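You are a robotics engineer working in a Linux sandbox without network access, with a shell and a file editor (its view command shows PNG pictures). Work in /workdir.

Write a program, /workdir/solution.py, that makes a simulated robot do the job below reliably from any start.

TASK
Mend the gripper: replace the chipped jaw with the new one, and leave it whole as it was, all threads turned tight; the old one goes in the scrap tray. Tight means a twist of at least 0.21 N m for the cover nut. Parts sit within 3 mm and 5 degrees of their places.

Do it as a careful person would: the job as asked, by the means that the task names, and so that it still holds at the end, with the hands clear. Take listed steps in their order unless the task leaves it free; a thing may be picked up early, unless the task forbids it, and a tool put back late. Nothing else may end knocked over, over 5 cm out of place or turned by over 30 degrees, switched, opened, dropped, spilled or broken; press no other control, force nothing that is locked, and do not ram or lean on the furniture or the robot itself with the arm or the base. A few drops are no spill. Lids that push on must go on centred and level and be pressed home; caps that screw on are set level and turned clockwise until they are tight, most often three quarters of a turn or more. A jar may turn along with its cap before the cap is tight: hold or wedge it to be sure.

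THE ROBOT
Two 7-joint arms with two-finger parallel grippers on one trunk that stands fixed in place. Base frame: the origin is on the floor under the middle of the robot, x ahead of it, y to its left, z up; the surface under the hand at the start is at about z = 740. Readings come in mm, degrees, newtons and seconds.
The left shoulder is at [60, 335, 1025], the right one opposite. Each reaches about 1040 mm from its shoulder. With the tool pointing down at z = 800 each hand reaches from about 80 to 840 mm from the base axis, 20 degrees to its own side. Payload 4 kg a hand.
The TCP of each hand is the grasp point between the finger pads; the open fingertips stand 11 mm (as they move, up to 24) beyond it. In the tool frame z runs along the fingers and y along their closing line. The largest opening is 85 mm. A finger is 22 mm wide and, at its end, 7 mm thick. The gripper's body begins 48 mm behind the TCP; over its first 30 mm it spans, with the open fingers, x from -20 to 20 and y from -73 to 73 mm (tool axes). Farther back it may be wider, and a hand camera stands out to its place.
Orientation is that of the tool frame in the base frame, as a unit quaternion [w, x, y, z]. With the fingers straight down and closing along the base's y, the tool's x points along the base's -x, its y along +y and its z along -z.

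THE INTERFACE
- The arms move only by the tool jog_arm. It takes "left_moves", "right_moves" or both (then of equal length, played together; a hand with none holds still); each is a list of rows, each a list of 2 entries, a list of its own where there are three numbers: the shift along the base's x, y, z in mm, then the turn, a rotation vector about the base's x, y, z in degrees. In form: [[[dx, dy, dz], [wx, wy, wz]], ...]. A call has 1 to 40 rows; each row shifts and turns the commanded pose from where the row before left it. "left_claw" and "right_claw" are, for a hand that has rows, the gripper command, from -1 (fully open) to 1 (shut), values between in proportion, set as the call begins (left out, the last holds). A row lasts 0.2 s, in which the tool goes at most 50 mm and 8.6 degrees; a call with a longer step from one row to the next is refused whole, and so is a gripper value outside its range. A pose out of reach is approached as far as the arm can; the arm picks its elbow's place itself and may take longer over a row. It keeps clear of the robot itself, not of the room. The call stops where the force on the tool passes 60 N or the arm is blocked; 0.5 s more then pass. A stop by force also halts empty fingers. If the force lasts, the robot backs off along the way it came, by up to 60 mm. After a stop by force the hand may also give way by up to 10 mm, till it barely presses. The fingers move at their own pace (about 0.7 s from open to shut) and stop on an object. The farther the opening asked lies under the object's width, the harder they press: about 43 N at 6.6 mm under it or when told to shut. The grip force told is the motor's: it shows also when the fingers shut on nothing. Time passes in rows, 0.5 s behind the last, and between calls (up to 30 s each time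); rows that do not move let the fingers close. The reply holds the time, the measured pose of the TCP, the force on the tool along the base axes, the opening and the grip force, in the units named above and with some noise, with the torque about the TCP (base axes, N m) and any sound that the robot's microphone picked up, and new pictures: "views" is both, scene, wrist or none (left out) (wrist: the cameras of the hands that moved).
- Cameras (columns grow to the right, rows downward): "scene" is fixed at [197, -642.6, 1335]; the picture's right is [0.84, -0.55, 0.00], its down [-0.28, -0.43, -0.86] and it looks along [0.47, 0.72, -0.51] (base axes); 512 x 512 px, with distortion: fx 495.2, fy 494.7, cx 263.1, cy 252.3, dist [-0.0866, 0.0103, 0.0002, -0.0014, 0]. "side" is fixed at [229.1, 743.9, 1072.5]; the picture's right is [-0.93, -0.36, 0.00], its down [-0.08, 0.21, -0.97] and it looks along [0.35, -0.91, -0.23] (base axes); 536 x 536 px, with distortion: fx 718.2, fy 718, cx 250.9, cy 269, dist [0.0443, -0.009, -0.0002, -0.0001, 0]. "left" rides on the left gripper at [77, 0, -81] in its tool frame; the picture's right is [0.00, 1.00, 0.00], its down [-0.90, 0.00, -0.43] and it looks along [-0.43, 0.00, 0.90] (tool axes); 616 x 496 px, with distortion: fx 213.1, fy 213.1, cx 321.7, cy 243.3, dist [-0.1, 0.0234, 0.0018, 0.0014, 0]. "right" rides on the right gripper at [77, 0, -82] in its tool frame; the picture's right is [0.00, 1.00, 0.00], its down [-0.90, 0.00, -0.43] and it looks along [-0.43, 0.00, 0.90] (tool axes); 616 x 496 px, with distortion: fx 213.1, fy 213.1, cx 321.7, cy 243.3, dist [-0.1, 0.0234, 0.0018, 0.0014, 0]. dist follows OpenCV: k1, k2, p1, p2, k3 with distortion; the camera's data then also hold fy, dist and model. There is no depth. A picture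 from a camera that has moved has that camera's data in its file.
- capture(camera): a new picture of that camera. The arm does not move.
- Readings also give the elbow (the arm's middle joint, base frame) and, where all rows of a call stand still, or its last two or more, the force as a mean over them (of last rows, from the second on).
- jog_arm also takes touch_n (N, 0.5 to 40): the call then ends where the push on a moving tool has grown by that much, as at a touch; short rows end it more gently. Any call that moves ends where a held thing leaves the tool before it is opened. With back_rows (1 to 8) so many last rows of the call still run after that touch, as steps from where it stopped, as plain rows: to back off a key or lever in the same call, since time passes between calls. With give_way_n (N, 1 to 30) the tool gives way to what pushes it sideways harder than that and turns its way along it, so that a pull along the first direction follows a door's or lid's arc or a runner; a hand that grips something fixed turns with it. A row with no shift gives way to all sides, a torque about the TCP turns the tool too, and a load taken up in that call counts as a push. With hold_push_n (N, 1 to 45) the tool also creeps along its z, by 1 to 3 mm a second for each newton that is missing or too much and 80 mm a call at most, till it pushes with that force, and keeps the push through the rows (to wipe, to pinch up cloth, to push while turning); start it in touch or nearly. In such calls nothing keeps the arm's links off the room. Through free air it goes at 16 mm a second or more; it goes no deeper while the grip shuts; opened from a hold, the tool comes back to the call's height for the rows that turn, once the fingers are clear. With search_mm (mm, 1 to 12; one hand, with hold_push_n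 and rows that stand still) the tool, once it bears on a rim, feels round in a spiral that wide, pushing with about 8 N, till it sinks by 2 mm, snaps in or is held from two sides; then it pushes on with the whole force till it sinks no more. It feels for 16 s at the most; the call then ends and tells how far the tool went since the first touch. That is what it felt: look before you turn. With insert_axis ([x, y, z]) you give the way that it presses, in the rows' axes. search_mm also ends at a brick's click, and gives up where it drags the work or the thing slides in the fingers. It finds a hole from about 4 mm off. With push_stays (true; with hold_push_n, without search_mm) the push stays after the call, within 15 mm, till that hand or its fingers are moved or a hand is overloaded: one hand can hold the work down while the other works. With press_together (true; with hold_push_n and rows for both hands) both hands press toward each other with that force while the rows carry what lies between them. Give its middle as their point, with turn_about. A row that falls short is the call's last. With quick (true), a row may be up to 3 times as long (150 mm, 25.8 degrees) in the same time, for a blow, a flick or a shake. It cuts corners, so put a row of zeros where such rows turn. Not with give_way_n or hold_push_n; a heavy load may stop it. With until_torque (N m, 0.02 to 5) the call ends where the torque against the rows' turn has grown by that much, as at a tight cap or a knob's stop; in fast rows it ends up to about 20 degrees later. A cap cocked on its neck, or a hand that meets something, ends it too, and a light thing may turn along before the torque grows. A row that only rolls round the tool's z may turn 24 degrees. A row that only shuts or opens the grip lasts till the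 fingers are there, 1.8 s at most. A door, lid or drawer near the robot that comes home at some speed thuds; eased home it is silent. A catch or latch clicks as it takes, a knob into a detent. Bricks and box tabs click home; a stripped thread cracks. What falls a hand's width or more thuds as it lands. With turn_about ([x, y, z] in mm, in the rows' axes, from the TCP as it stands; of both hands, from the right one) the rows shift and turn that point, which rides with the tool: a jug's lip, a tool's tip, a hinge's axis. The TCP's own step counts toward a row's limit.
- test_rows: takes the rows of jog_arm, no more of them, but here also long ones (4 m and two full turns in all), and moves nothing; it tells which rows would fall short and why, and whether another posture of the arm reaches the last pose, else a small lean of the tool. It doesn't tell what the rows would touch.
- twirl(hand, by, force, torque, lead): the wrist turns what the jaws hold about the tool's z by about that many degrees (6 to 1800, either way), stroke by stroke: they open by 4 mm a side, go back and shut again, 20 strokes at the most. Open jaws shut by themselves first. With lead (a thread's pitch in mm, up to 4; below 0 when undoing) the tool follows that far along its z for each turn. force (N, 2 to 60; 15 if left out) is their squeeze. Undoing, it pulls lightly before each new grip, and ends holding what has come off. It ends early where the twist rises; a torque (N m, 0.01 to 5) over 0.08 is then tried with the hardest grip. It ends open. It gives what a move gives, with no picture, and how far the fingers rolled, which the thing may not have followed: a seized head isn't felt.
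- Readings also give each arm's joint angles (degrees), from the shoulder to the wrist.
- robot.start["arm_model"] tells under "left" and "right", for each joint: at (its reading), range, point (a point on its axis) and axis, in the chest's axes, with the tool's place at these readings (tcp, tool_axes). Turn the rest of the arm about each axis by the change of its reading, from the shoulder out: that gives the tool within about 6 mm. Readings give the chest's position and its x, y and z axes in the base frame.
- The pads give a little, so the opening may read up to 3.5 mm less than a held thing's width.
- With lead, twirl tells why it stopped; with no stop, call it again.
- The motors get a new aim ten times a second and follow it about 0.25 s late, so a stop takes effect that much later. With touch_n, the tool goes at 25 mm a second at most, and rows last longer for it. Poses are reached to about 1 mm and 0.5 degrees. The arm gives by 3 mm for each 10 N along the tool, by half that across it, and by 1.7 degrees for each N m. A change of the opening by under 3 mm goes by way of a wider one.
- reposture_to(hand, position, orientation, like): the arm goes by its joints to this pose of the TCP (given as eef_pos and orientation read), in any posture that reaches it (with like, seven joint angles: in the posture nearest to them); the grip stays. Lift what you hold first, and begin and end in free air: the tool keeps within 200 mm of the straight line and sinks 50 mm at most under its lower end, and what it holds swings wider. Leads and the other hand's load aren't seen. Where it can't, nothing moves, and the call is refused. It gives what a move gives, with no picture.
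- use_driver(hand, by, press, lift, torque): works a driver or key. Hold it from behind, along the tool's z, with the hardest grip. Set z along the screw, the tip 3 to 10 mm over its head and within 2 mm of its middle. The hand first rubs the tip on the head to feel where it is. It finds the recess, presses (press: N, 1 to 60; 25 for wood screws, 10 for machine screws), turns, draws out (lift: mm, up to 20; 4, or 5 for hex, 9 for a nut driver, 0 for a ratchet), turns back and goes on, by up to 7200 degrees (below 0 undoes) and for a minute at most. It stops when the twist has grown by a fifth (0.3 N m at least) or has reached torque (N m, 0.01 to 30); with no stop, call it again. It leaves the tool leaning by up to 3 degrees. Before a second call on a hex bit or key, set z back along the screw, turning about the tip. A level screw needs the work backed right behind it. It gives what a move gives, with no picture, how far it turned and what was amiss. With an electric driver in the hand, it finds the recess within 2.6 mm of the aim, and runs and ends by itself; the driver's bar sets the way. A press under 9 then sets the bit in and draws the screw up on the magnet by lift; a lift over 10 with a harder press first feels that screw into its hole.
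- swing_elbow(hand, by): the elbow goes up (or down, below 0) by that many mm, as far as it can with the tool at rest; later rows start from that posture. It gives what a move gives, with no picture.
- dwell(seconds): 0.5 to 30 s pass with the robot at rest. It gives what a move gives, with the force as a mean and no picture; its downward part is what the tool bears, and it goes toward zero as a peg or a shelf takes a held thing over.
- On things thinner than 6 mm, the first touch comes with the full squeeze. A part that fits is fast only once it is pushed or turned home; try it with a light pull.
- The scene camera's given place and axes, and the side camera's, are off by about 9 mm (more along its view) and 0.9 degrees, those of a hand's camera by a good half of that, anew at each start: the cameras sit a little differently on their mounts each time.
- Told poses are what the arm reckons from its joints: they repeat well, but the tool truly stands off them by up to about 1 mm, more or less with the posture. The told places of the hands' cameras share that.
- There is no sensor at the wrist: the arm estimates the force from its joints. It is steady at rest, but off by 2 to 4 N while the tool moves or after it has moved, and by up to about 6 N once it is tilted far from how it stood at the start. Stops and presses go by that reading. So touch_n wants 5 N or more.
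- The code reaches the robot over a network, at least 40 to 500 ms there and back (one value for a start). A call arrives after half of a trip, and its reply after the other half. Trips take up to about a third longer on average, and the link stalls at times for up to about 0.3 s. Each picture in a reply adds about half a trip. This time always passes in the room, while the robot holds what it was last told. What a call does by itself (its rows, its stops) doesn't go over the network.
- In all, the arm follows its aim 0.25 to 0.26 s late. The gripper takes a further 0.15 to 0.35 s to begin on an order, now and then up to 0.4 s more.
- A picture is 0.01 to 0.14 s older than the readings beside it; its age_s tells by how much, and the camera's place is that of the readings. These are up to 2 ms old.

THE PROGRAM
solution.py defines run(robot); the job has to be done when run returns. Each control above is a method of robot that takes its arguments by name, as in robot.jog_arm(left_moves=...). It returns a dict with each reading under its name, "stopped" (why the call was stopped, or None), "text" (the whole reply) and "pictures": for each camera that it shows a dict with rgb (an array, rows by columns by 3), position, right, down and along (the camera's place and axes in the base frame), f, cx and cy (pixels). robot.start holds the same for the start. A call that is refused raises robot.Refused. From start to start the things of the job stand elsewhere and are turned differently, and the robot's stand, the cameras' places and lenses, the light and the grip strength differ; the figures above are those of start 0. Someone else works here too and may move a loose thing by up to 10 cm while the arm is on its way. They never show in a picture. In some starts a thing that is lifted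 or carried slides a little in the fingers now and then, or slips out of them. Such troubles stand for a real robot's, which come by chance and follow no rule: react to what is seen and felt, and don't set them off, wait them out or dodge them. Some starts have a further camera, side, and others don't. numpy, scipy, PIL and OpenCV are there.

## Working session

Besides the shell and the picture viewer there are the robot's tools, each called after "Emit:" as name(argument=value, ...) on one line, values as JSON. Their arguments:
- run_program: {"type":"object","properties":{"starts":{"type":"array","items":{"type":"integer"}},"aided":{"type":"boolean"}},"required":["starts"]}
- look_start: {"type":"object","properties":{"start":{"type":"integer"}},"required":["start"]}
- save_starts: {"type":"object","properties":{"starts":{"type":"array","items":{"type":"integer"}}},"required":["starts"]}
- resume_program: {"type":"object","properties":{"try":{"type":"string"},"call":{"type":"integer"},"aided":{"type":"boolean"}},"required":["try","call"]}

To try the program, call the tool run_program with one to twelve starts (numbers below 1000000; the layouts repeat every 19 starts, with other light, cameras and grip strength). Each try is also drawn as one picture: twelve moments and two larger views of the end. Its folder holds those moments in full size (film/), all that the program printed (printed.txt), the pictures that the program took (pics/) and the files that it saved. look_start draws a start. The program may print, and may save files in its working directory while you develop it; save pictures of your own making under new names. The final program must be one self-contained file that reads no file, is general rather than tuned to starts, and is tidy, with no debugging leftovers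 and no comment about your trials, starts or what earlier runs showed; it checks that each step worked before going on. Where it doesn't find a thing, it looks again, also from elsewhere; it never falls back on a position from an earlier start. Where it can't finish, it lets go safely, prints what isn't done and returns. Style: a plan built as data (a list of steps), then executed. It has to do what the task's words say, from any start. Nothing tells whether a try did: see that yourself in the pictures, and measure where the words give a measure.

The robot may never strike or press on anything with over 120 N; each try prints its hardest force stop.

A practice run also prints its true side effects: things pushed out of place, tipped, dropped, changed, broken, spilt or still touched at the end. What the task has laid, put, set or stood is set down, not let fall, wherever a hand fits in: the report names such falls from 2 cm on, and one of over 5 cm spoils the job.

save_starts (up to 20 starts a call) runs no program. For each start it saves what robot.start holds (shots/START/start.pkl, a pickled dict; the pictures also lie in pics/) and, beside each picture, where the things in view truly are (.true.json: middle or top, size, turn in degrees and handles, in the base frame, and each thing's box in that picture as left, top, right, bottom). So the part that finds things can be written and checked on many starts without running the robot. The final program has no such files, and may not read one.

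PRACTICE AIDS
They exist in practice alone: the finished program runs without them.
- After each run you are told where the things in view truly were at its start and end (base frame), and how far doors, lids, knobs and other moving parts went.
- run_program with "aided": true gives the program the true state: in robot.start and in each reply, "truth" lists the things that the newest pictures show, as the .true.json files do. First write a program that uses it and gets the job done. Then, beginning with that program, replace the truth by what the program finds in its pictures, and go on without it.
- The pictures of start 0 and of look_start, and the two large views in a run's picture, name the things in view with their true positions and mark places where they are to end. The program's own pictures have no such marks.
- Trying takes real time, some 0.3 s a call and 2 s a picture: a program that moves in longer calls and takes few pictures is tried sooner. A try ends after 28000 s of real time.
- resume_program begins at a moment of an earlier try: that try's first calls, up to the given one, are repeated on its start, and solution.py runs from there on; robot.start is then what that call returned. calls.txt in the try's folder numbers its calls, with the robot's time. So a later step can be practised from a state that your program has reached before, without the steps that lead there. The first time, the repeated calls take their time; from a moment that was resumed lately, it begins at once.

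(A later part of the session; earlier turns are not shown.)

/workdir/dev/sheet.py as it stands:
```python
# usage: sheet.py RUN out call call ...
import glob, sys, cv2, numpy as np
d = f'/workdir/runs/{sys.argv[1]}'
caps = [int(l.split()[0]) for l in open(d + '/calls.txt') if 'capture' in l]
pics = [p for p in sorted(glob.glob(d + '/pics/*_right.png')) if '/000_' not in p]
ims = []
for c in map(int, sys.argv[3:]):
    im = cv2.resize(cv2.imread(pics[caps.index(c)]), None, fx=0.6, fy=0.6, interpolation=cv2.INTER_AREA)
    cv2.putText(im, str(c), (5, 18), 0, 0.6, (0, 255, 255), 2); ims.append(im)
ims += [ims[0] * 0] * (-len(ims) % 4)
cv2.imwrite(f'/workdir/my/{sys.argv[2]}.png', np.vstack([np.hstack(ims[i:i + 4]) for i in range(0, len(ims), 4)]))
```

```bash
cd /workdir && cat src/50_arm.py src/60_bench.py
```

```text
# ---------------------------------------------------------------- the arm

UPPER_ARM, FOREARM, HAND_LENGTH = 421.0, 314.0, 310.0
PLAIN_POSTURE = [0, 20, 0, 80, 0, 80, 0]


class Arm:
    """One arm: its readings, the pose that it is commanded to, and its moves."""

    def __init__(self, robot, side):
        self.robot, self.side = robot, side
        self.mirror = 1 if side == 'right' else -1
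        self.shoulder = np.array([60.0, -335.0 * self.mirror, 1025.0])
        self.mount_error = np.eye(4)
        self.readings = robot.start
        self.aim, self.moves_since_reset = self.pose, 1

    def reading(self, name):
        return self.readings[f'{self.side}_{name}']

    @property
    def pose(self):
        w, x, y, z = self.reading('orientation')
        return shift(*self.reading('eef_pos')) @ turn(*Rotation.from_quat([x, y, z, w]).as_rotvec(degrees=True))

    @property
    def opening(self):
        return self.reading('grip_width')

    def bearing(self, position):
        """The direction of a point from the shoulder."""
        return math.degrees(math.atan2(*(position - self.shoulder)[1::-1]))

    def angles(self, pose, near_spin=0.0):
        """The tool's tilt from straight down, and its spin from the middle of the wrist's range."""
        tilt = swing(-UP, pose[:3, 2])
        spin = heading(turn(*-tilt) @ pose) - self.bearing(pose[:3, 3])
        return tilt, near_spin + wrapped(spin - near_spin)

    @property
    def spin(self):
        return self.angles(self.aim, self.mirror * self.reading('joint angles')[6])[1]

    def pointing(self, target, distance, spin, tilt=0.0):
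        """The pose that points at a target from a distance, leaning back toward the shoulder."""
        return (shift(*target) @ turn(z=self.bearing(np.array(target))) @ turn(y=-tilt)
                @ shift(z=distance) @ turn(z=spin - 180) @ DOWN)

    def strain(self, poses):
        """How awkward each pose is with the elbow up; infinite if it is out of reach."""
        axes = poses[..., :3, 2]
        to_wrist = poses[..., :3, 3] - HAND_LENGTH * axes - self.shoulder
        span, along = np.linalg.norm(to_wrist, axis=-1), normalised(to_wrist)
        run = (FOREARM ** 2 - UPPER_ARM ** 2 + span[..., None] ** 2) / (2 * span[..., None])
        drop = np.sqrt(np.maximum(FOREARM ** 2 - run ** 2, 0))
        forearm = normalised(run * along - drop * normalised(UP - along * along[..., 2:]))
        bend, roll, tilt = np.degrees(np.arccos(np.clip([
            (forearm * axes).sum(-1), (normalised(np.cross(axes, forearm)) * poses[..., :3, 1]).sum(-1),
            -axes[..., 2]], -1, 1)))
        possible = (span > 290) & (span < 722) & (bend > 15) & (bend < 112) & (roll < 155) & (tilt < 63)
        return np.where(possible, tilt / 10 + (roll / 110) ** 4 + np.maximum(span - 690, 0) / 8, np.inf)

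    def path(self, goals, step, start=None):
        """Poses from the start through the goals, near enough for one row each, within the wrist's range."""
        pose = self.aim if start is None else start
        tilt, spin = self.angles(pose, self.spin if start is None else 0)
        poses = []
        for goal in goals:
            here = np.r_[pose[:3, 3], tilt, spin + self.bearing(pose[:3, 3])]
            pose, (tilt, spin) = goal, self.angles(goal)
            change = np.r_[pose[:3, 3], tilt, spin + self.bearing(pose[:3, 3])] - here
            mm, degrees = np.linalg.norm(change[:3]), np.linalg.norm(change[3:6]) + abs(change[6])
            count = math.ceil(max(1, mm / step, degrees / 8))
            for at in here + np.outer(np.arange(1, count + 1) / count, change):
                poses.append(shift(*at[:3]) @ turn(*at[3:6]) @ turn(z=at[6] - 180) @ DOWN)
        return poses

    def rows(self, poses):
        moves = [[(b - a)[:3, 3].tolist(), turn_between(a, b).tolist()] for a, b in zip([self.aim, *poses], poses)]
        return {f'{self.side}_moves': moves}

    def can_follow(self, goals):
        poses = self.path(goals, 45)
        poses = poses[::-math.ceil(len(poses) / 40)][::-1]
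        try:
            return 'fall short' not in self.robot.test_rows(**self.rows(poses))['text']
        except self.robot.Refused:
            return False

    def jog(self, poses, opening=None, **options):
        """Run through the poses, a row each. Gives why the arm stopped, or None."""
        if opening is not None:
            options[f'{self.side}_claw'] = float(np.clip(1 - 2 * opening / 85, -1, 1))
        for first in range(0, len(poses), 40):
            part = poses[first:first + 40]
            self.readings = self.robot.jog_arm(**self.rows(part), **options)
            self.aim = part[-1]
            stop = self.readings['stopped'] or ('out of reach' if 'out of reach' in self.readings['text'] else None)
            if stop or 'hold_push_n' in options:
                self.aim, self.moves_since_reset = self.pose, 0
                return stop
        return None

    def go(self, *goals, step=45, **options):
        """Move through free air, where the readings also tell how the commanded pose stands."""
        stop = self.jog([*self.path(goals, step), goals[-1]], **options)
        if stop:
            raise Setback(f'the arm stopped on its way ({stop})')
        self.moves_since_reset += 1
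        share = 1 if gap(self.aim, self.pose)[0] > 2 else 1 / min(self.moves_since_reset, 5)
        self.aim = placed(turn(*share * turn_between(self.aim, self.pose)) @ self.aim,
                          (self.aim + share * (self.pose - self.aim))[:3, 3])

    def feel(self, goal, force, step=2.5):
        """Move toward a pose until a touch. Gives why the arm stopped, or None."""
        return self.jog(self.path([goal], step), touch_n=force)

    def roll(self, angle, rise=0.0, lift=0.0, **options):
        """Turn clockwise about the tool's axis, after a lift along it and with a steady rise."""
        shares = np.linspace(0, 1, math.ceil(abs(angle) / 22 + 1.01))[0 if lift else 1:]
        return self.jog([self.aim @ shift(z=-lift - rise * s) @ turn(z=angle * s) for s in shares], **options)

    def set_opening(self, opening):
        self.jog([self.aim], opening)

    def twirl(self, **options):
        self.readings = self.robot.twirl(hand=self.side, **options)
        self.aim, self.moves_since_reset = self.pose, 0
        return self.readings['stopped'] or ''

    def is_bent_backward(self):
        """Tell whether the shoulder or the wrist is bent the way that leaves the other joints little range."""
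        return min(self.reading('joint angles')[1::4]) < 0

    def reposture(self, pose):
        x, y, z, w = Rotation.from_matrix(pose[:3, :3]).as_quat().tolist()
        self.readings = self.robot.reposture_to(hand=self.side, position=pose[:3, 3].tolist(),
                                                orientation=[w, x, y, z], like=PLAIN_POSTURE)
        self.aim, self.moves_since_reset = self.pose, 0

    def look(self):
        picture = self.robot.capture(camera=self.side)['pictures'][self.side]
        return View(picture, self.mount_error, self.pose, self.opening)


# ---------------------------------------------------------------- knowing the bench

SURVEYS = [[(560, -330, 130), (580, -100, 130), (560, 130, 130)],
           [(520, 150, -90), (600, -60, 0), (620, -250, -120), (520, -450, 60)]]
CALIBRATION_VIEWS = [(135, 28), (135, 0), (45, 0), (-45, 28), (-45, 0), (-135, 0)]
SEARCH_OFFSETS = [(0, 0), (-110, 0), (0, -180), (0, 180), (110, 0)]


class Bench:
    """Where the things are, how to look for them, and how the hand gets round them."""

    def __init__(self, arm):
        self.arm = arm
        self.where = {}
        self.views = []
        self.held, self.in_hand = None, None

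    @property
    def z(self):
        return self.where['housing'][2, 3] if self.where else BENCH_Z

    def seat(self, name):
        return self.where['housing'] @ THINGS[name].seat

    def middle(self, name):
        return apply(self.where[name], THINGS[name].shape.middle)

    def others(self, *names):
        return [(THINGS[name].shape, pose) for name, pose in self.where.items() if name not in (*names, self.held)]

    def load(self):
        return [(THINGS[self.held].shape, self.arm.pose @ self.in_hand)] if self.held else []

    def room(self, tool, opening, *without):
        """The least distance from the hand, and what it holds, to the bench and the things on it."""
        pieces = [(finger_shape(round(opening)), tool), (WRIST, tool)]
        if self.held:
            pieces.append((THINGS[self.held].shape, tool @ self.in_hand))
        others = self.others(*without)
        return min(min(clearance(shape, pose, others), lowest(shape, pose) - self.z) for shape, pose in pieces)

    def crossing(self, goal, opening):
        """The poses over the hand and over a goal between which the hand can cross, as low as is safe."""
        for z in np.arange(min(self.arm.aim[2, 3], goal[2, 3], 1140), 1150, 10):
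            ends = [at_height(pose, max(z, pose[2, 3])) for pose in (self.arm.aim, goal)]
            if all(self.room(pose, opening) > 13 for pose in self.arm.path(ends, 15, start=ends[0])):
                break
        return ends

    def travel(self, goal, opening):
        """Take the empty hand up, across and down to a pose."""
        self.arm.go(*self.crossing(goal, max(self.arm.opening, opening)), goal, opening=opening)

    def holding(self):
        return self.arm.opening > 5 and self.arm.reading('grip_force') > 5

    def check_grip(self):
        if not self.holding():
            raise Setback(f'the {self.held} slipped out of the fingers')
        self.where[self.held] = self.arm.pose @ self.in_hand

    def look_at(self, target, spin, height, tilt=0):
        """A view of a point from about the given height over the bench, leaning as far as the reach needs."""
        for angle, more in itertools.product(range(tilt, 60, 4), (0, 30, 60)):
            distance = (self.z + height + more - target[2]) / math.cos(math.radians(angle))
            pose = self.arm.pointing(target, max(distance, 60), spin, angle)
            if np.isfinite(self.arm.strain(pose)) and self.room(pose, 85) > 20:
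                # A view from where the hand gets to will do as well.
                with contextlib.suppress(Setback):
                    self.travel(pose, 85)
                return [self.arm.look()]
        return []

    def look_round(self, target, spins, height):
        """Views of a point from several sides, beginning with the side that the wrist is turned to."""
        return [view for spin in sorted(spins, reverse=bool(self.arm.spin > 0))
                for view in self.look_at(target, spin, height)]

    def find_gripper(self):
        """Survey the bench, then measure the gripper and the hand camera's mounting from close by."""
        arm, survey = self.arm, []
        for targets, enough in zip(SURVEYS, (LIKE_ENOUGH / 2, LIKE_ENOUGH / 4)):
            for x, y, spin in targets:
                arm.go(arm.pointing((x, y, BENCH_Z), 320, spin, 15), opening=85)
                survey.append(arm.look())
            pose, match = find_standing(GRIPPER, survey, [], np.array([560, -100]), 600)
            if match > enough:
                break
        else:
            raise Impasse('the gripper is not to be seen')
        self.where = {name: pose @ seat for name, seat in AS_FOUND.items()}
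        cover = self.middle('cover')
        close = [view for spin, tilt in CALIBRATION_VIEWS for view in self.look_at(cover, spin, 168, tilt)]
        if not close:
            raise Impasse('the gripper is out of reach')
        arm.mount_error, pose = calibrate(close, GRIPPER.shape, pose)
        evidence = [Evidence(view, [(HOUSING, pose), (COVER, pose @ AS_FOUND['cover'])]) for view in close]
        either_way = np.array([pose, pose @ turn(z=180)])
        chipped = sum(e.scores(CHIPPED_JAW, either_way @ AS_FOUND['chipped jaw'])
                      + e.scores(JAW, either_way @ AS_FOUND['good jaw']) for e in evidence)
        pose = either_way[chipped.argmax()]
        if likeness(close, GRIPPER.shape, pose, []) < SURE:
            raise Setback('the gripper could not be measured')
        self.where = {name: pose @ seat for name, seat in AS_FOUND.items()}
        for view in survey:
            view.mount(arm.mount_error)
        self.views = survey
        for name in ('leaflet', 'tray', 'new jaw'):
            found, match = find_standing(THINGS[name], survey, self.others(), pose[:3, 3], 700)
            if match > LIKE_ENOUGH:
                self.where[name] = at_height(found, self.z)
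            elif name != 'leaflet':
                self.search(name, self.middle('housing'), 500)

    def floor_under(self, point, others):
        """The spot under a point on the bench, or on the thing that is there."""
        depths = [solid.cast(apply(inverse(pose), point), -pose[2, :3])[0] for shape, pose in others
                  for solid in shape.solids]
        return point - UP * min(point[2] - self.z, *depths)

    def settled(self, name, pose, evidence):
        """Of the poses near a roughly measured one that a thing can stay in, the one that suits the views best."""
        thing, others, views = THINGS[name], self.others(name), [e.view for e in evidence]
        shape, sliding = thing.shape, leeway(2, 2, yaw=4)
        if not thing.grips:
            return fit_pose(views, shape, at_height(pose, self.z), others, sliding)
        seat, flat, choices = self.seat(name), laid_flat(shape, pose), []
        seated = lean(flat[:3, 2]) < 1 and (abs(flat - seat)[:3, 3] < (8, 8, 2.2)).all()
        if clearance(shape, pose, others) < 5:
            on_top = at_height(flat, seat[2, 3]) if seated else flat
            choices.append((fit_pose(views, shape, on_top, others, sliding), 0.9))
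            if math.radians(gap(pose, flat)[1]) * shape.radius > 2:
                choices.append((pose, 0.8))
        spot = self.floor_under(apply(pose, shape.middle) + 5 * UP, others)
        if not choices or (not seated and lowest(shape, pose) < spot[2] + 20):
            for rest in rests_of(name):
                strewn = [resting(shape, turn(z=angle) @ rest.orientation, RANDOM.normal(spot, (2.5, 2.5, 0)))
                          for angle in range(0, 360, 2)]
                climbed = climb(evidence, shape, strewn, 3 * sliding)[:3]
                choices.append((best_fit(evidence, shape, climbed, others, sliding), 1))
        poses, weights = zip(*choices)
        return poses[np.argmax(merits(evidence, shape, poses, others) * weights)]

    def note(self, name, pose):
        """Note a measured pose. A nut is round, so its y axis is taken level, or like the housing's."""
        if THINGS[name].shape is NUT:
            across_it = self.where['housing'][:3, 1] if abs(pose[2, 2]) > 0.999 else np.cross(UP, pose[:3, 2])
            x, y, _ = across_it @ pose[:3, :3]
            pose = pose @ turn(z=math.degrees(math.atan2(-x, y)))
        self.where[name] = pose

    def recognise(self, name, guesses, enough=SURE):
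        """Tell whether the last views show a thing near one of some poses, and note where."""
        if not self.views:
            return False
        thing, others = THINGS[name], self.others(name)
        evidence = [Evidence(view, others) for view in self.views]
        motions = leeway(3, 3, 2, 3, 3, 5) if thing.grips else leeway(3, 3, yaw=5)
        climbed = climb(evidence, thing.shape, guesses, 2 * motions)[0]
        pose = self.settled(name, best_fit(evidence, thing.shape, [*guesses, climbed], others, motions), evidence)
        if credence(self.views, thing, pose, others) < enough:
            return False
        self.note(name, pose)
        return True

    def search(self, name, near, span):
        """Look for a thing in any pose: round a point, then from farther off, and closely at whatever shows."""
        thing, others, best = THINGS[name], self.others(name), 0.0

        def evidence_round(point, height):
            return [Evidence(view, others) for view in self.look_round(point, (-120, 0, 120), height)]

        for offset, enough in zip(SEARCH_OFFSETS, np.linspace(SURE, LIKE_ENOUGH, len(SEARCH_OFFSETS))):
            centre = np.r_[near[:2] + offset, self.z + 20]
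            wide = evidence_round(centre, 200)
            for spot in likely_spots(wide, thing, centre, span):
                close = np.linalg.norm((spot - centre)[:2]) > 50 and evidence_round(spot, 180) or wide
                spot, *_ = *likely_spots(close, thing, spot, 25), spot
                pose = search_pose(close, thing.shape, spot, others, standing=not thing.grips)
                pose = self.settled(name, pose, close)
                views = [e.view for e in close]
                match = credence(views, thing, pose, others)
                if match > best:
                    best, best_pose, self.views = match, pose, views
                if best > enough:
                    break
            if best > enough:
                return self.note(name, best_pose)
        raise Impasse(f'the {name} is not to be seen')

    def locate(self, name, *guesses):
        """Measure where a thing is now: where it was last, at one of the guesses, or wherever it has got to."""
        near = self.middle(name)
        self.views = self.look_round(near, (-90, 90), 170)
        if not self.recognise(name, [self.where[name], *guesses]):
            self.search(name, near, 300)

    def realign(self, name, view):
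        """Measure the housing or the tray from right over it; gives the motion from where it was thought to be."""
        shape, before, others = THINGS[name].shape, self.where[name], self.others(name) + self.load()
        evidence, guesses = [Evidence(view, others)], [before]
        if name == 'tray':
            guesses.append(climb(evidence, shape, guesses, leeway(50, 50, yaw=15), 400)[0])
        pose = best_fit(evidence, shape, guesses, others, leeway(3, 3, yaw=2))
        if likeness([view], shape, pose, others) < LIKE_ENOUGH / 2:
            raise Setback(f'the {name} is no longer where it was')
        for other in self.where:
            if other == name or np.linalg.norm((self.where[other] - before)[:2, 3]) < 60:
                self.where[other] = pose @ inverse(before) @ self.where[other]
        return pose @ inverse(before)

    def free_spots(self, name):
        """Spots that the last views show bare and that suit a part, each with a cost; the best first."""
        radius = np.linalg.norm(THINGS[name].shape.corners[:, :2], axis=1).max() + 30
        centre = self.where['housing'][:3, 3]
        spots = centre + np.mgrid[-300:41:20, -340:341:20, 0:1].reshape(3, -1).T
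        probes = spots[:, None] + level([(0, 0), *circle(radius / 2, sides=8), *circle(radius - 10, sides=16)], 0)
        bare = np.any([view.shows_bench(probes) for view in self.views], 0).all(1)
        costs = np.linalg.norm(spots - centre, axis=1) / 100 + np.linalg.norm(spots - self.middle(name), axis=1) / 50
        for other in self.where.keys() - {name}:
            bare &= THINGS[other].shape.distance(apply(inverse(self.where[other]), spots + 5 * UP)) > radius
            mine, its = spots - centre, (self.middle(other) - centre) * (1, 1, 0)
            if other != 'leaflet' and np.linalg.norm(its) > 60:
                # Neither thing should have to be carried over the other on its way to the gripper.
                costs += np.maximum(radius + 25 - np.minimum(off_lane(mine, its), off_lane(its, mine)), 0) / 25
        return [(costs[i], spots[i]) for i in np.argsort(costs) if bare[i]]
```

```bash
cd /workdir && sed -n 206,232p runs/030_start147/calls.txt | tr '\n' ';'; python dev/sheet.py 030_start147 s147 $(awk '$4=="capture" && $1>=206 && $1<=238 {print $1}' runs/030_start147/calls.txt | head -8)
```

```text
206 478.9 s capture;207 484.9 s jog_arm;208 485.0 s capture;209 487.8 s test_rows;210 491.1 s jog_arm;211 491.3 s capture;212 494.3 s jog_arm;213 495.8 s jog_arm;214 497.9 s jog_arm;215 499.4 s jog_arm;216 502.8 s jog_arm;217 503.0 s capture;218 509.0 s jog_arm;219 509.1 s capture;220 511.0 s test_rows;221 517.4 s jog_arm;222 517.5 s capture;223 520.4 s jog_arm;224 521.9 s jog_arm;225 525.1 s jog_arm;226 527.0 s jog_arm;227 527.1 s capture;228 529.9 s jog_arm;229 536.0 s jog_arm;230 536.1 s capture;231 537.8 s jog_arm;232 540.3 s jog_arm;
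```

View /workdir/my/s147.png

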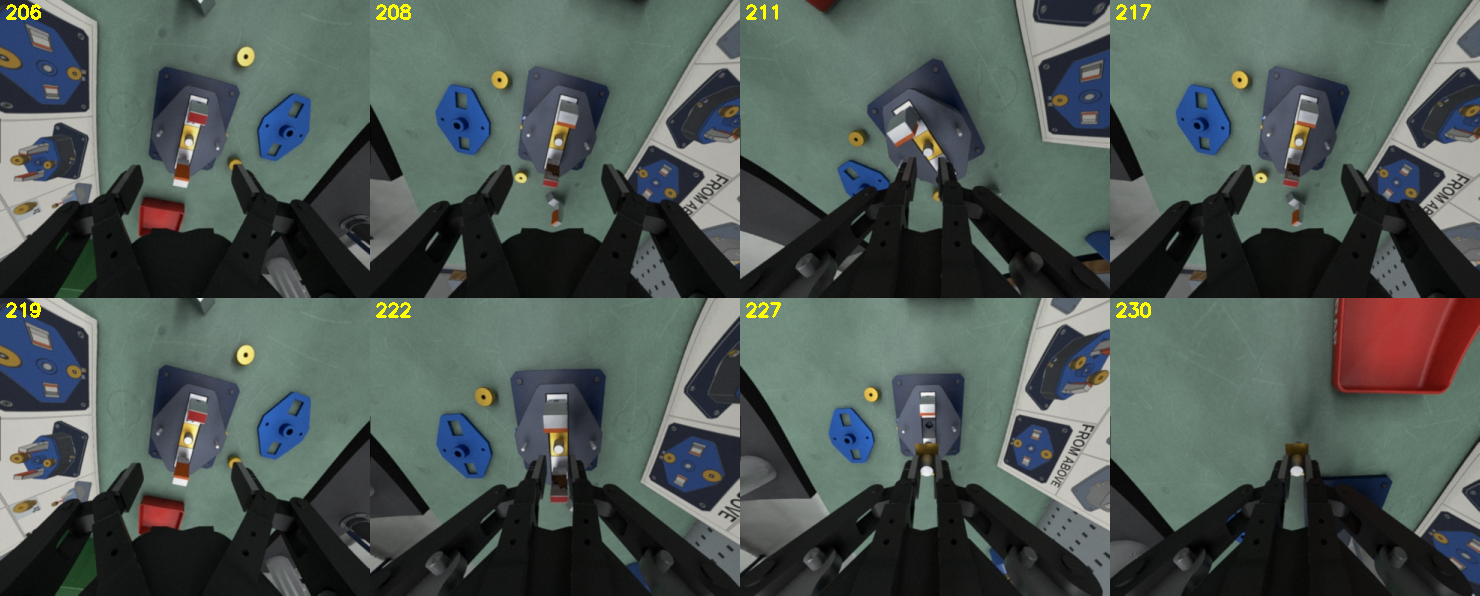

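Emit:
run_program(starts=[152,153,154,155,156,157,158,159,160,161,162,163])

```text
start 152: the program ran to its end; ended at 2002 s after 899 calls; force stops 0; side effects: none; picture: runs/031_start152/film.png
truly, at the start (base frame, mm): gripper jaw middle [590.0, -65.0, 829.0], turned 90.0 degrees; new jaw middle [728.0, -86.0, 777.0], turned 87.0 degrees; gripper cover middle [590.0, -100.0, 824.0], turned -90.0 degrees; cover nut middle [546.0, -100.0, 830.0], turned -90.0 degrees; cover nut middle [634.0, -100.0, 830.0], turned -90.0 degrees; chipped jaw middle [590.0, -135.0, 829.0], turned -90.0 degrees; scrap top [610.0, 200.0, 744.0], turned -90.0 degrees; scrap tray middle [610.0, 200.0, 757.0], turned -90.0 degrees
truly, at the end (base frame, mm): gripper jaw middle [590.0, -65.0, 829.0], turned 90.0 degrees; new jaw middle [590.0, -136.0, 829.0], turned -90.0 degrees; drive wedge middle [590.0, -100.0, 802.0], turned -89.0 degrees; gripper cover middle [589.0, -100.0, 824.0], turned -90.0 degrees; cover nut middle [546.0, -100.0, 830.0], turned 111.0 degrees; cover nut middle [634.0, -100.0, 830.0], turned -77.0 degrees; chipped jaw middle [600.0, 176.0, 781.0], turned -120.0 degrees; scrap top [610.0, 200.0, 744.0], turned -90.0 degrees
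Setback: the arm stopped on its way (stopped in row 9 (right hand): the held thing left the tool; the commanded pose is now the measured one).
Setback: the arm stopped on its way (stopped in row 8 (right hand): the held thing left the tool; the commanded pose is now the measured one).
Setback: the arm stopped on its way (stopped in row 19 (right hand): the held thing left the tool; the commanded pose is now the measured one).
Setback: the arm stopped on its way (stopped in row 7 (right hand): the held thing left the tool; the commanded pose is now the measured one).
Setback: the second nut is not tight yet.
Setback: the first nut is no longer where it was.
Setback: the fingers did not get hold of the first nut.
Setback: the fingers did not get hold of the first nut.
The gripper is mended.

start 153: the program ran to its end; ended at 1180 s after 503 calls; force stops 0; side effects: none; picture: runs/031_start153/film.png
truly, at the start (base frame, mm): gripper jaw middle [590.0, -65.0, 829.0], turned 90.0 degrees; new jaw middle [468.0, -182.0, 777.0], turned 83.0 degrees; drive wedge middle [590.0, -100.0, 802.0], turned -90.0 degrees; gripper cover middle [590.0, -100.0, 824.0], turned -90.0 degrees; cover nut middle [546.0, -100.0, 830.0], turned -90.0 degrees; cover nut middle [634.0, -100.0, 830.0], turned -90.0 degrees; chipped jaw middle [590.0, -135.0, 829.0], turned -90.0 degrees; scrap top [610.0, 200.0, 744.0], turned -90.0 degrees; scrap tray middle [610.0, 200.0, 757.0], turned -90.0 degrees
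truly, at the end (base frame, mm): gripper jaw middle [590.0, -65.0, 829.0], turned 90.0 degrees; new jaw middle [590.0, -136.0, 829.0], turned -90.0 degrees; drive wedge middle [590.0, -100.0, 802.0], turned -90.0 degrees; gripper cover middle [590.0, -100.0, 824.0], turned -90.0 degrees; cover nut middle [546.0, -100.0, 830.0], turned -106.0 degrees; cover nut middle [634.0, -100.0, 830.0], turned -111.0 degrees; chipped jaw middle [599.0, 176.0, 781.0], turned -120.0 degrees; scrap top [610.0, 200.0, 744.0], turned -90.0 degrees
The gripper is mended.

start 154: the program ran to its end; ended at 1229 s after 498 calls; force stops 0; side effects: none; picture: runs/031_start154/film.png
truly, at the start (base frame, mm): gripper jaw middle [590.0, -65.0, 829.0], turned 90.0 degrees; new jaw middle [727.0, -76.0, 777.0], turned -92.0 degrees; gripper cover middle [590.0, -100.0, 824.0], turned -90.0 degrees; cover nut middle [546.0, -100.0, 830.0], turned -90.0 degrees; cover nut middle [634.0, -100.0, 830.0], turned -90.0 degrees; chipped jaw middle [590.0, -135.0, 829.0], turned -90.0 degrees; scrap top [610.0, 200.0, 744.0], turned -90.0 degrees; scrap tray middle [610.0, 200.0, 757.0], turned -90.0 degrees
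truly, at the end (base frame, mm): gripper jaw middle [590.0, -65.0, 829.0], turned 90.0 degrees; new jaw middle [590.0, -135.0, 829.0], turned -90.0 degrees; drive wedge middle [590.0, -100.0, 802.0], turned -90.0 degrees; gripper cover middle [590.0, -101.0, 824.0], turned -90.0 degrees; cover nut middle [546.0, -100.0, 830.0], turned -93.0 degrees; cover nut middle [634.0, -100.0, 830.0], turned -90.0 degrees; chipped jaw middle [598.0, 175.0, 781.0], turned -120.0 degrees; scrap top [610.0, 200.0, 744.0], turned -90.0 degrees
The gripper is mended.

start 155: the program ran to its end; ended at 1267 s after 502 calls; force stops 0; side effects: none; picture: runs/031_start155/film.png
truly, at the start (base frame, mm): gripper jaw middle [590.0, -15.0, 829.0], turned 90.0 degrees; new jaw middle [621.0, -222.0, 777.0], turned 33.0 degrees; gripper cover middle [590.0, -50.0, 824.0], turned -90.0 degrees; cover nut middle [546.0, -50.0, 830.0], turned -90.0 degrees; cover nut middle [634.0, -50.0, 830.0], turned -90.0 degrees; chipped jaw middle [590.0, -85.0, 829.0], turned -90.0 degrees; scrap top [610.0, 250.0, 744.0], turned -90.0 degrees; scrap tray middle [610.0, 250.0, 757.0], turned -90.0 degrees
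truly, at the end (base frame, mm): gripper jaw middle [590.0, -15.0, 829.0], turned 90.0 degrees; new jaw middle [590.0, -85.0, 829.0], turned -90.0 degrees; drive wedge middle [590.0, -50.0, 802.0], turned -90.0 degrees; gripper cover middle [589.0, -50.0, 824.0], turned -90.0 degrees; cover nut middle [546.0, -50.0, 830.0], turned -116.0 degrees; cover nut middle [634.0, -50.0, 830.0], turned -105.0 degrees; chipped jaw middle [597.0, 226.0, 781.0], turned -119.0 degrees; scrap top [610.0, 250.0, 744.0], turned -90.0 degrees
The gripper is mended.

start 156: the program ran to its end; ended at 1390 s after 502 calls; force stops 0; side effects: none; picture: runs/031_start156/film.png
truly, at the start (base frame, mm): gripper jaw middle [590.0, -15.0, 829.0], turned 90.0 degrees; new jaw middle [550.0, -406.0, 777.0], turned 89.0 degrees; gripper cover middle [590.0, -50.0, 824.0], turned -90.0 degrees; cover nut middle [546.0, -50.0, 830.0], turned -90.0 degrees; cover nut middle [634.0, -50.0, 830.0], turned -90.0 degrees; chipped jaw middle [590.0, -85.0, 829.0], turned -90.0 degrees; scrap top [610.0, 250.0, 744.0], turned -90.0 degrees; scrap tray middle [610.0, 250.0, 757.0], turned -90.0 degrees
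truly, at the end (base frame, mm): gripper jaw middle [590.0, -15.0, 829.0], turned 90.0 degrees; new jaw middle [590.0, -84.0, 829.0], turned -90.0 degrees; drive wedge middle [590.0, -50.0, 802.0], turned -90.0 degrees; gripper cover middle [590.0, -49.0, 824.0], turned -90.0 degrees; cover nut middle [546.0, -50.0, 830.0], turned -85.0 degrees; cover nut middle [634.0, -50.0, 830.0], turned -106.0 degrees; chipped jaw middle [597.0, 226.0, 781.0], turned -119.0 degrees; scrap top [610.0, 250.0, 744.0], turned -90.0 degrees
The gripper is mended.

start 157: the program ran to its end; ended at 1379 s after 503 calls; force stops 0; side effects: none; picture: runs/031_start157/film.png
truly, at the start (base frame, mm): gripper jaw middle [690.0, -165.0, 829.0], turned 90.0 degrees; new jaw middle [585.0, -99.0, 777.0], turned 7.0 degrees; gripper cover middle [690.0, -200.0, 824.0], turned -90.0 degrees; cover nut middle [646.0, -200.0, 830.0], turned -90.0 degrees; cover nut middle [734.0, -200.0, 830.0], turned -90.0 degrees; chipped jaw middle [690.0, -235.0, 829.0], turned -90.0 degrees; scrap top [710.0, 100.0, 744.0], turned -90.0 degrees; scrap tray middle [710.0, 100.0, 757.0], turned -90.0 degrees
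truly, at the end (base frame, mm): gripper jaw middle [690.0, -165.0, 829.0], turned 90.0 degrees; new jaw middle [690.0, -235.0, 829.0], turned -90.0 degrees; gripper cover middle [690.0, -200.0, 824.0], turned -90.0 degrees; cover nut middle [646.0, -200.0, 830.0], turned -116.0 degrees; cover nut middle [734.0, -200.0, 830.0], turned -120.0 degrees; chipped jaw middle [711.0, 100.0, 781.0], turned -150.0 degrees; scrap top [710.0, 100.0, 744.0], turned -90.0 degrees
The gripper is mended.

start 158: the program ran to its end; ended at 1439 s after 519 calls; force stops 0; side effects: none; picture: runs/031_start158/film.png
truly, at the start (base frame, mm): gripper jaw middle [640.0, -15.0, 829.0], turned 90.0 degrees; new jaw middle [535.0, -290.0, 777.0], turned 98.0 degrees; gripper cover middle [640.0, -50.0, 824.0], turned -90.0 degrees; cover nut middle [596.0, -50.0, 830.0], turned -90.0 degrees; cover nut middle [684.0, -50.0, 830.0], turned -90.0 degrees; chipped jaw middle [640.0, -85.0, 829.0], turned -90.0 degrees; scrap top [660.0, 250.0, 744.0], turned -90.0 degrees; scrap tray middle [660.0, 250.0, 757.0], turned -90.0 degrees
truly, at the end (base frame, mm): gripper jaw middle [640.0, -15.0, 829.0], turned 90.0 degrees; new jaw middle [640.0, -84.0, 829.0], turned -90.0 degrees; drive wedge middle [640.0, -50.0, 802.0], turned -90.0 degrees; gripper cover middle [640.0, -50.0, 824.0], turned -90.0 degrees; cover nut middle [596.0, -50.0, 830.0], turned -105.0 degrees; cover nut middle [684.0, -50.0, 830.0], turned -110.0 degrees; chipped jaw middle [648.0, 252.0, 781.0], turned -120.0 degrees; scrap top [660.0, 250.0, 744.0], turned -90.0 degrees
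Setback: the arm stopped on its way (stopped in row 7 (right hand): the held thing left the tool; the commanded pose is now the measured one).
The gripper is mended.

start 159: the program ran to its end; ended at 1166 s after 498 calls; force stops 0; side effects: none; picture: runs/031_start159/film.png
truly, at the start (base frame, mm): gripper jaw middle [590.0, -165.0, 829.0], turned 90.0 degrees; new jaw middle [378.0, -314.0, 777.0], turned 108.0 degrees; gripper cover middle [590.0, -200.0, 824.0], turned -90.0 degrees; cover nut middle [546.0, -200.0, 830.0], turned -90.0 degrees; cover nut middle [634.0, -200.0, 830.0], turned -90.0 degrees; chipped jaw middle [590.0, -235.0, 829.0], turned -90.0 degrees; scrap top [610.0, 100.0, 744.0], turned -90.0 degrees; scrap tray middle [610.0, 100.0, 757.0], turned -90.0 degrees
truly, at the end (base frame, mm): gripper jaw middle [590.0, -165.0, 829.0], turned 90.0 degrees; new jaw middle [590.0, -234.0, 829.0], turned -90.0 degrees; drive wedge middle [590.0, -200.0, 802.0], turned -90.0 degrees; gripper cover middle [589.0, -200.0, 824.0], turned -90.0 degrees; cover nut middle [546.0, -200.0, 830.0], turned -100.0 degrees; cover nut middle [634.0, -200.0, 830.0], turned -119.0 degrees; chipped jaw middle [599.0, 106.0, 781.0], turned -90.0 degrees; scrap top [610.0, 100.0, 744.0], turned -90.0 degrees
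The gripper is mended.

start 160: the program ran to its end; ended at 1186 s after 502 calls; force stops 0; side effects: none; picture: runs/031_start160/film.png
truly, at the start (base frame, mm): gripper jaw middle [590.0, -15.0, 829.0], turned 90.0 degrees; new jaw middle [410.0, -67.0, 777.0], turned -50.0 degrees; gripper cover middle [590.0, -50.0, 824.0], turned -90.0 degrees; cover nut middle [546.0, -50.0, 830.0], turned -90.0 degrees; cover nut middle [634.0, -50.0, 830.0], turned -90.0 degrees; chipped jaw middle [590.0, -85.0, 829.0], turned -90.0 degrees; scrap top [610.0, 250.0, 744.0], turned -90.0 degrees; scrap tray middle [610.0, 250.0, 757.0], turned -90.0 degrees
truly, at the end (base frame, mm): gripper jaw middle [590.0, -15.0, 829.0], turned 90.0 degrees; new jaw middle [590.0, -85.0, 829.0], turned -90.0 degrees; drive wedge middle [590.0, -50.0, 802.0], turned -90.0 degrees; gripper cover middle [591.0, -50.0, 824.0], turned -90.0 degrees; cover nut middle [546.0, -50.0, 830.0], turned -82.0 degrees; cover nut middle [634.0, -50.0, 830.0], turned -103.0 degrees; chipped jaw middle [597.0, 226.0, 781.0], turned -121.0 degrees; scrap top [610.0, 250.0, 744.0], turned -90.0 degrees
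The gripper is mended.

start 161: the program ran to its end; ended at 1233 s after 497 calls; force stops 0; side effects: none; picture: runs/031_start161/film.png
truly, at the start (base frame, mm): gripper jaw middle [590.0, -115.0, 829.0], turned 90.0 degrees; new jaw middle [625.0, -392.0, 777.0], turned -9.0 degrees; drive wedge middle [590.0, -150.0, 802.0], turned -90.0 degrees; gripper cover middle [590.0, -150.0, 824.0], turned -90.0 degrees; cover nut middle [546.0, -150.0, 830.0], turned -90.0 degrees; cover nut middle [634.0, -150.0, 830.0], turned -90.0 degrees; chipped jaw middle [590.0, -185.0, 829.0], turned -90.0 degrees; scrap top [610.0, 150.0, 744.0], turned -90.0 degrees; scrap tray middle [610.0, 150.0, 757.0], turned -90.0 degrees
truly, at the end (base frame, mm): gripper jaw middle [590.0, -115.0, 829.0], turned 90.0 degrees; new jaw middle [590.0, -185.0, 829.0], turned -90.0 degrees; drive wedge middle [590.0, -150.0, 802.0], turned -90.0 degrees; gripper cover middle [590.0, -150.0, 824.0], turned -90.0 degrees; cover nut middle [546.0, -150.0, 830.0], turned -99.0 degrees; cover nut middle [634.0, -150.0, 830.0], turned -118.0 degrees; chipped jaw middle [612.0, 149.0, 781.0], turned -120.0 degrees; scrap top [610.0, 150.0, 744.0], turned -90.0 degrees; leaflet middle [821.0, -205.0, 873.0], turned -91.0 degrees
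The gripper is mended.

start 162: the program ran to its end; ended at 1455 s after 553 calls; force stops 0; side effects: none; picture: runs/031_start162/film.png
truly, at the start (base frame, mm): gripper jaw middle [590.0, -65.0, 829.0], turned 90.0 degrees; new jaw middle [595.0, -343.0, 777.0], turned 87.0 degrees; drive wedge middle [590.0, -100.0, 802.0], turned -90.0 degrees; gripper cover middle [590.0, -100.0, 824.0], turned -90.0 degrees; cover nut middle [546.0, -100.0, 830.0], turned -90.0 degrees; cover nut middle [634.0, -100.0, 830.0], turned -90.0 degrees; chipped jaw middle [590.0, -135.0, 829.0], turned -90.0 degrees; scrap top [610.0, 200.0, 744.0], turned -90.0 degrees; scrap tray middle [610.0, 200.0, 757.0], turned -90.0 degrees
truly, at the end (base frame, mm): gripper jaw middle [590.0, -65.0, 829.0], turned 90.0 degrees; new jaw middle [590.0, -135.0, 829.0], turned -90.0 degrees; drive wedge middle [590.0, -100.0, 802.0], turned -90.0 degrees; gripper cover middle [590.0, -100.0, 824.0], turned -90.0 degrees; cover nut middle [546.0, -100.0, 830.0], turned -71.0 degrees; cover nut middle [634.0, -100.0, 830.0], turned -115.0 degrees; chipped jaw middle [598.0, 176.0, 781.0], turned -120.0 degrees; scrap top [610.0, 200.0, 744.0], turned -90.0 degrees
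Setback: the fingers did not get hold of the second nut.
Setback: the first nut slipped out of the fingers.
The gripper is mended.

start 163: the program ran to its end; ended at 1234 s after 522 calls; force stops 0; side effects: none; picture: runs/031_start163/film.png
truly, at the start (base frame, mm): gripper jaw middle [640.0, -165.0, 829.0], turned 90.0 degrees; new jaw middle [577.0, -412.0, 777.0], turned 138.0 degrees; gripper cover middle [640.0, -200.0, 824.0], turned -90.0 degrees; cover nut middle [596.0, -200.0, 830.0], turned -90.0 degrees; cover nut middle [684.0, -200.0, 830.0], turned -90.0 degrees; chipped jaw middle [640.0, -235.0, 829.0], turned -90.0 degrees; scrap top [660.0, 100.0, 744.0], turned -90.0 degrees; scrap tray middle [660.0, 100.0, 757.0], turned -90.0 degrees
truly, at the end (base frame, mm): gripper jaw middle [640.0, -165.0, 829.0], turned 90.0 degrees; new jaw middle [640.0, -235.0, 829.0], turned -90.0 degrees; drive wedge middle [640.0, -200.0, 802.0], turned -90.0 degrees; gripper cover middle [640.0, -200.0, 824.0], turned -90.0 degrees; cover nut middle [596.0, -200.0, 830.0], turned -81.0 degrees; cover nut middle [684.0, -200.0, 830.0], turned -118.0 degrees; chipped jaw middle [664.0, 100.0, 781.0], turned -149.0 degrees; scrap top [660.0, 100.0, 744.0], turned -90.0 degrees
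Setback: the cover is no longer where it was.
The gripper is mended.
```

```bash
cd /workdir; for r in 152 158; do awk '{printf "%s", ($4=="capture"?"c":($4=="test_rows"?"T":($4=="twirl"?"W":".")))} END{print ""}' runs/031_start$r/calls.txt | fold -w 100; echo; done; grep twirl runs/031_start152/calls.txt | tr '\n' ';'; for d in runs/031_*; do echo -n "$(grep -c twirl $d/calls.txt) "; done; python dev/sheet.py 031_start157 s157 $(awk '$4=="capture" && $1>=300 {print $1}' runs/031_start157/calls.txt | awk 'NR%3==1' | head -12)
```

```text
..c.c.c.c.c.c.c.c.c.c.cT.c..............................................................c...c.c.c.c.
c.c.c.cT.c....c..c.....c.cT.c....c..c.....c.c.c.cT.c................................................
..............c..c.....c.c.c.cT.c....c..c.....c.c.c.cT.c....c..c.....c.c.c.c.c.cT.c....c..c.....c.c.
c.c.c.c.c.cT.c......c.c.c.c.c.c.c.cT.c....c..c.....c.c.c.c.cT..c....c...c.cT.c....c..c.....c.cTTTTTT
TTTTTTTTTTTTTTTTTTTTTTTTTTTTTTTTTTTTTTTTTTTTTTTTTTTTTTTTTTTTTTTTTTTTTTTTTTT.c....c..c.....c.cTTTTTTT
TTTTTTTTTTTTT.c......c.cTTTTTTTTTTTTTTTTTTTT.c....c..c.......c.c.c.cT.c....c..c.....c.c.c.cT.c....c.
.c.....c.c.c.c.c.c.cT.c....c..c....................................................W..W..W..W..W..W.
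.W..W..W..W..W..W..c.cT.c........W..c.c.c.cT.c..c.c.c.c.c.c.c.cT.c....c..c..........................
........c.cT.c.....................................c.cT.c........W..W..W..W..W..W..c.c.c.c.c.c.c.c.

..c.c.c.c.c.c.c.c.c.c.cT.c..............................................................c..c.....c.c
.c.cT.c..............................................................c..c.....c.c.c.cT.c....c..c....
.c.c.c.cT.c....c..c.....c.c.c.c.c.cT.c....c..c..c...c.c.c.c.c.c.c.cT.c......c.cT.c....c..c.....c.c.c
.cT.c....c..c.....c.c.c.cT.c....c..c.....c.c.c.c.c.c.cT.c....c..c...................................
......................W..c.c.c.cT.c....c..c.........................................................
W..c.c.c.c.c.c.c.c.

684 1334.0 s twirl;687 1351.6 s twirl;690 1368.6 s twirl;693 1386.0 s twirl;696 1403.4 s twirl;699 1420.8 s twirl;702 1437.9 s twirl;705 1455.9 s twirl;708 1473.6 s twirl;711 1491.1 s twirl;714 1508.3 s twirl;717 1526.5 s twirl;734 1575.8 s twirl;866 1875.8 s twirl;869 1893.2 s twirl;872 1910.7 s twirl;875 1928.0 s twirl;878 1945.4 s twirl;881 1960.7 s twirl;19 2 2 2 2 2 2 2 2 2 2 2 
```

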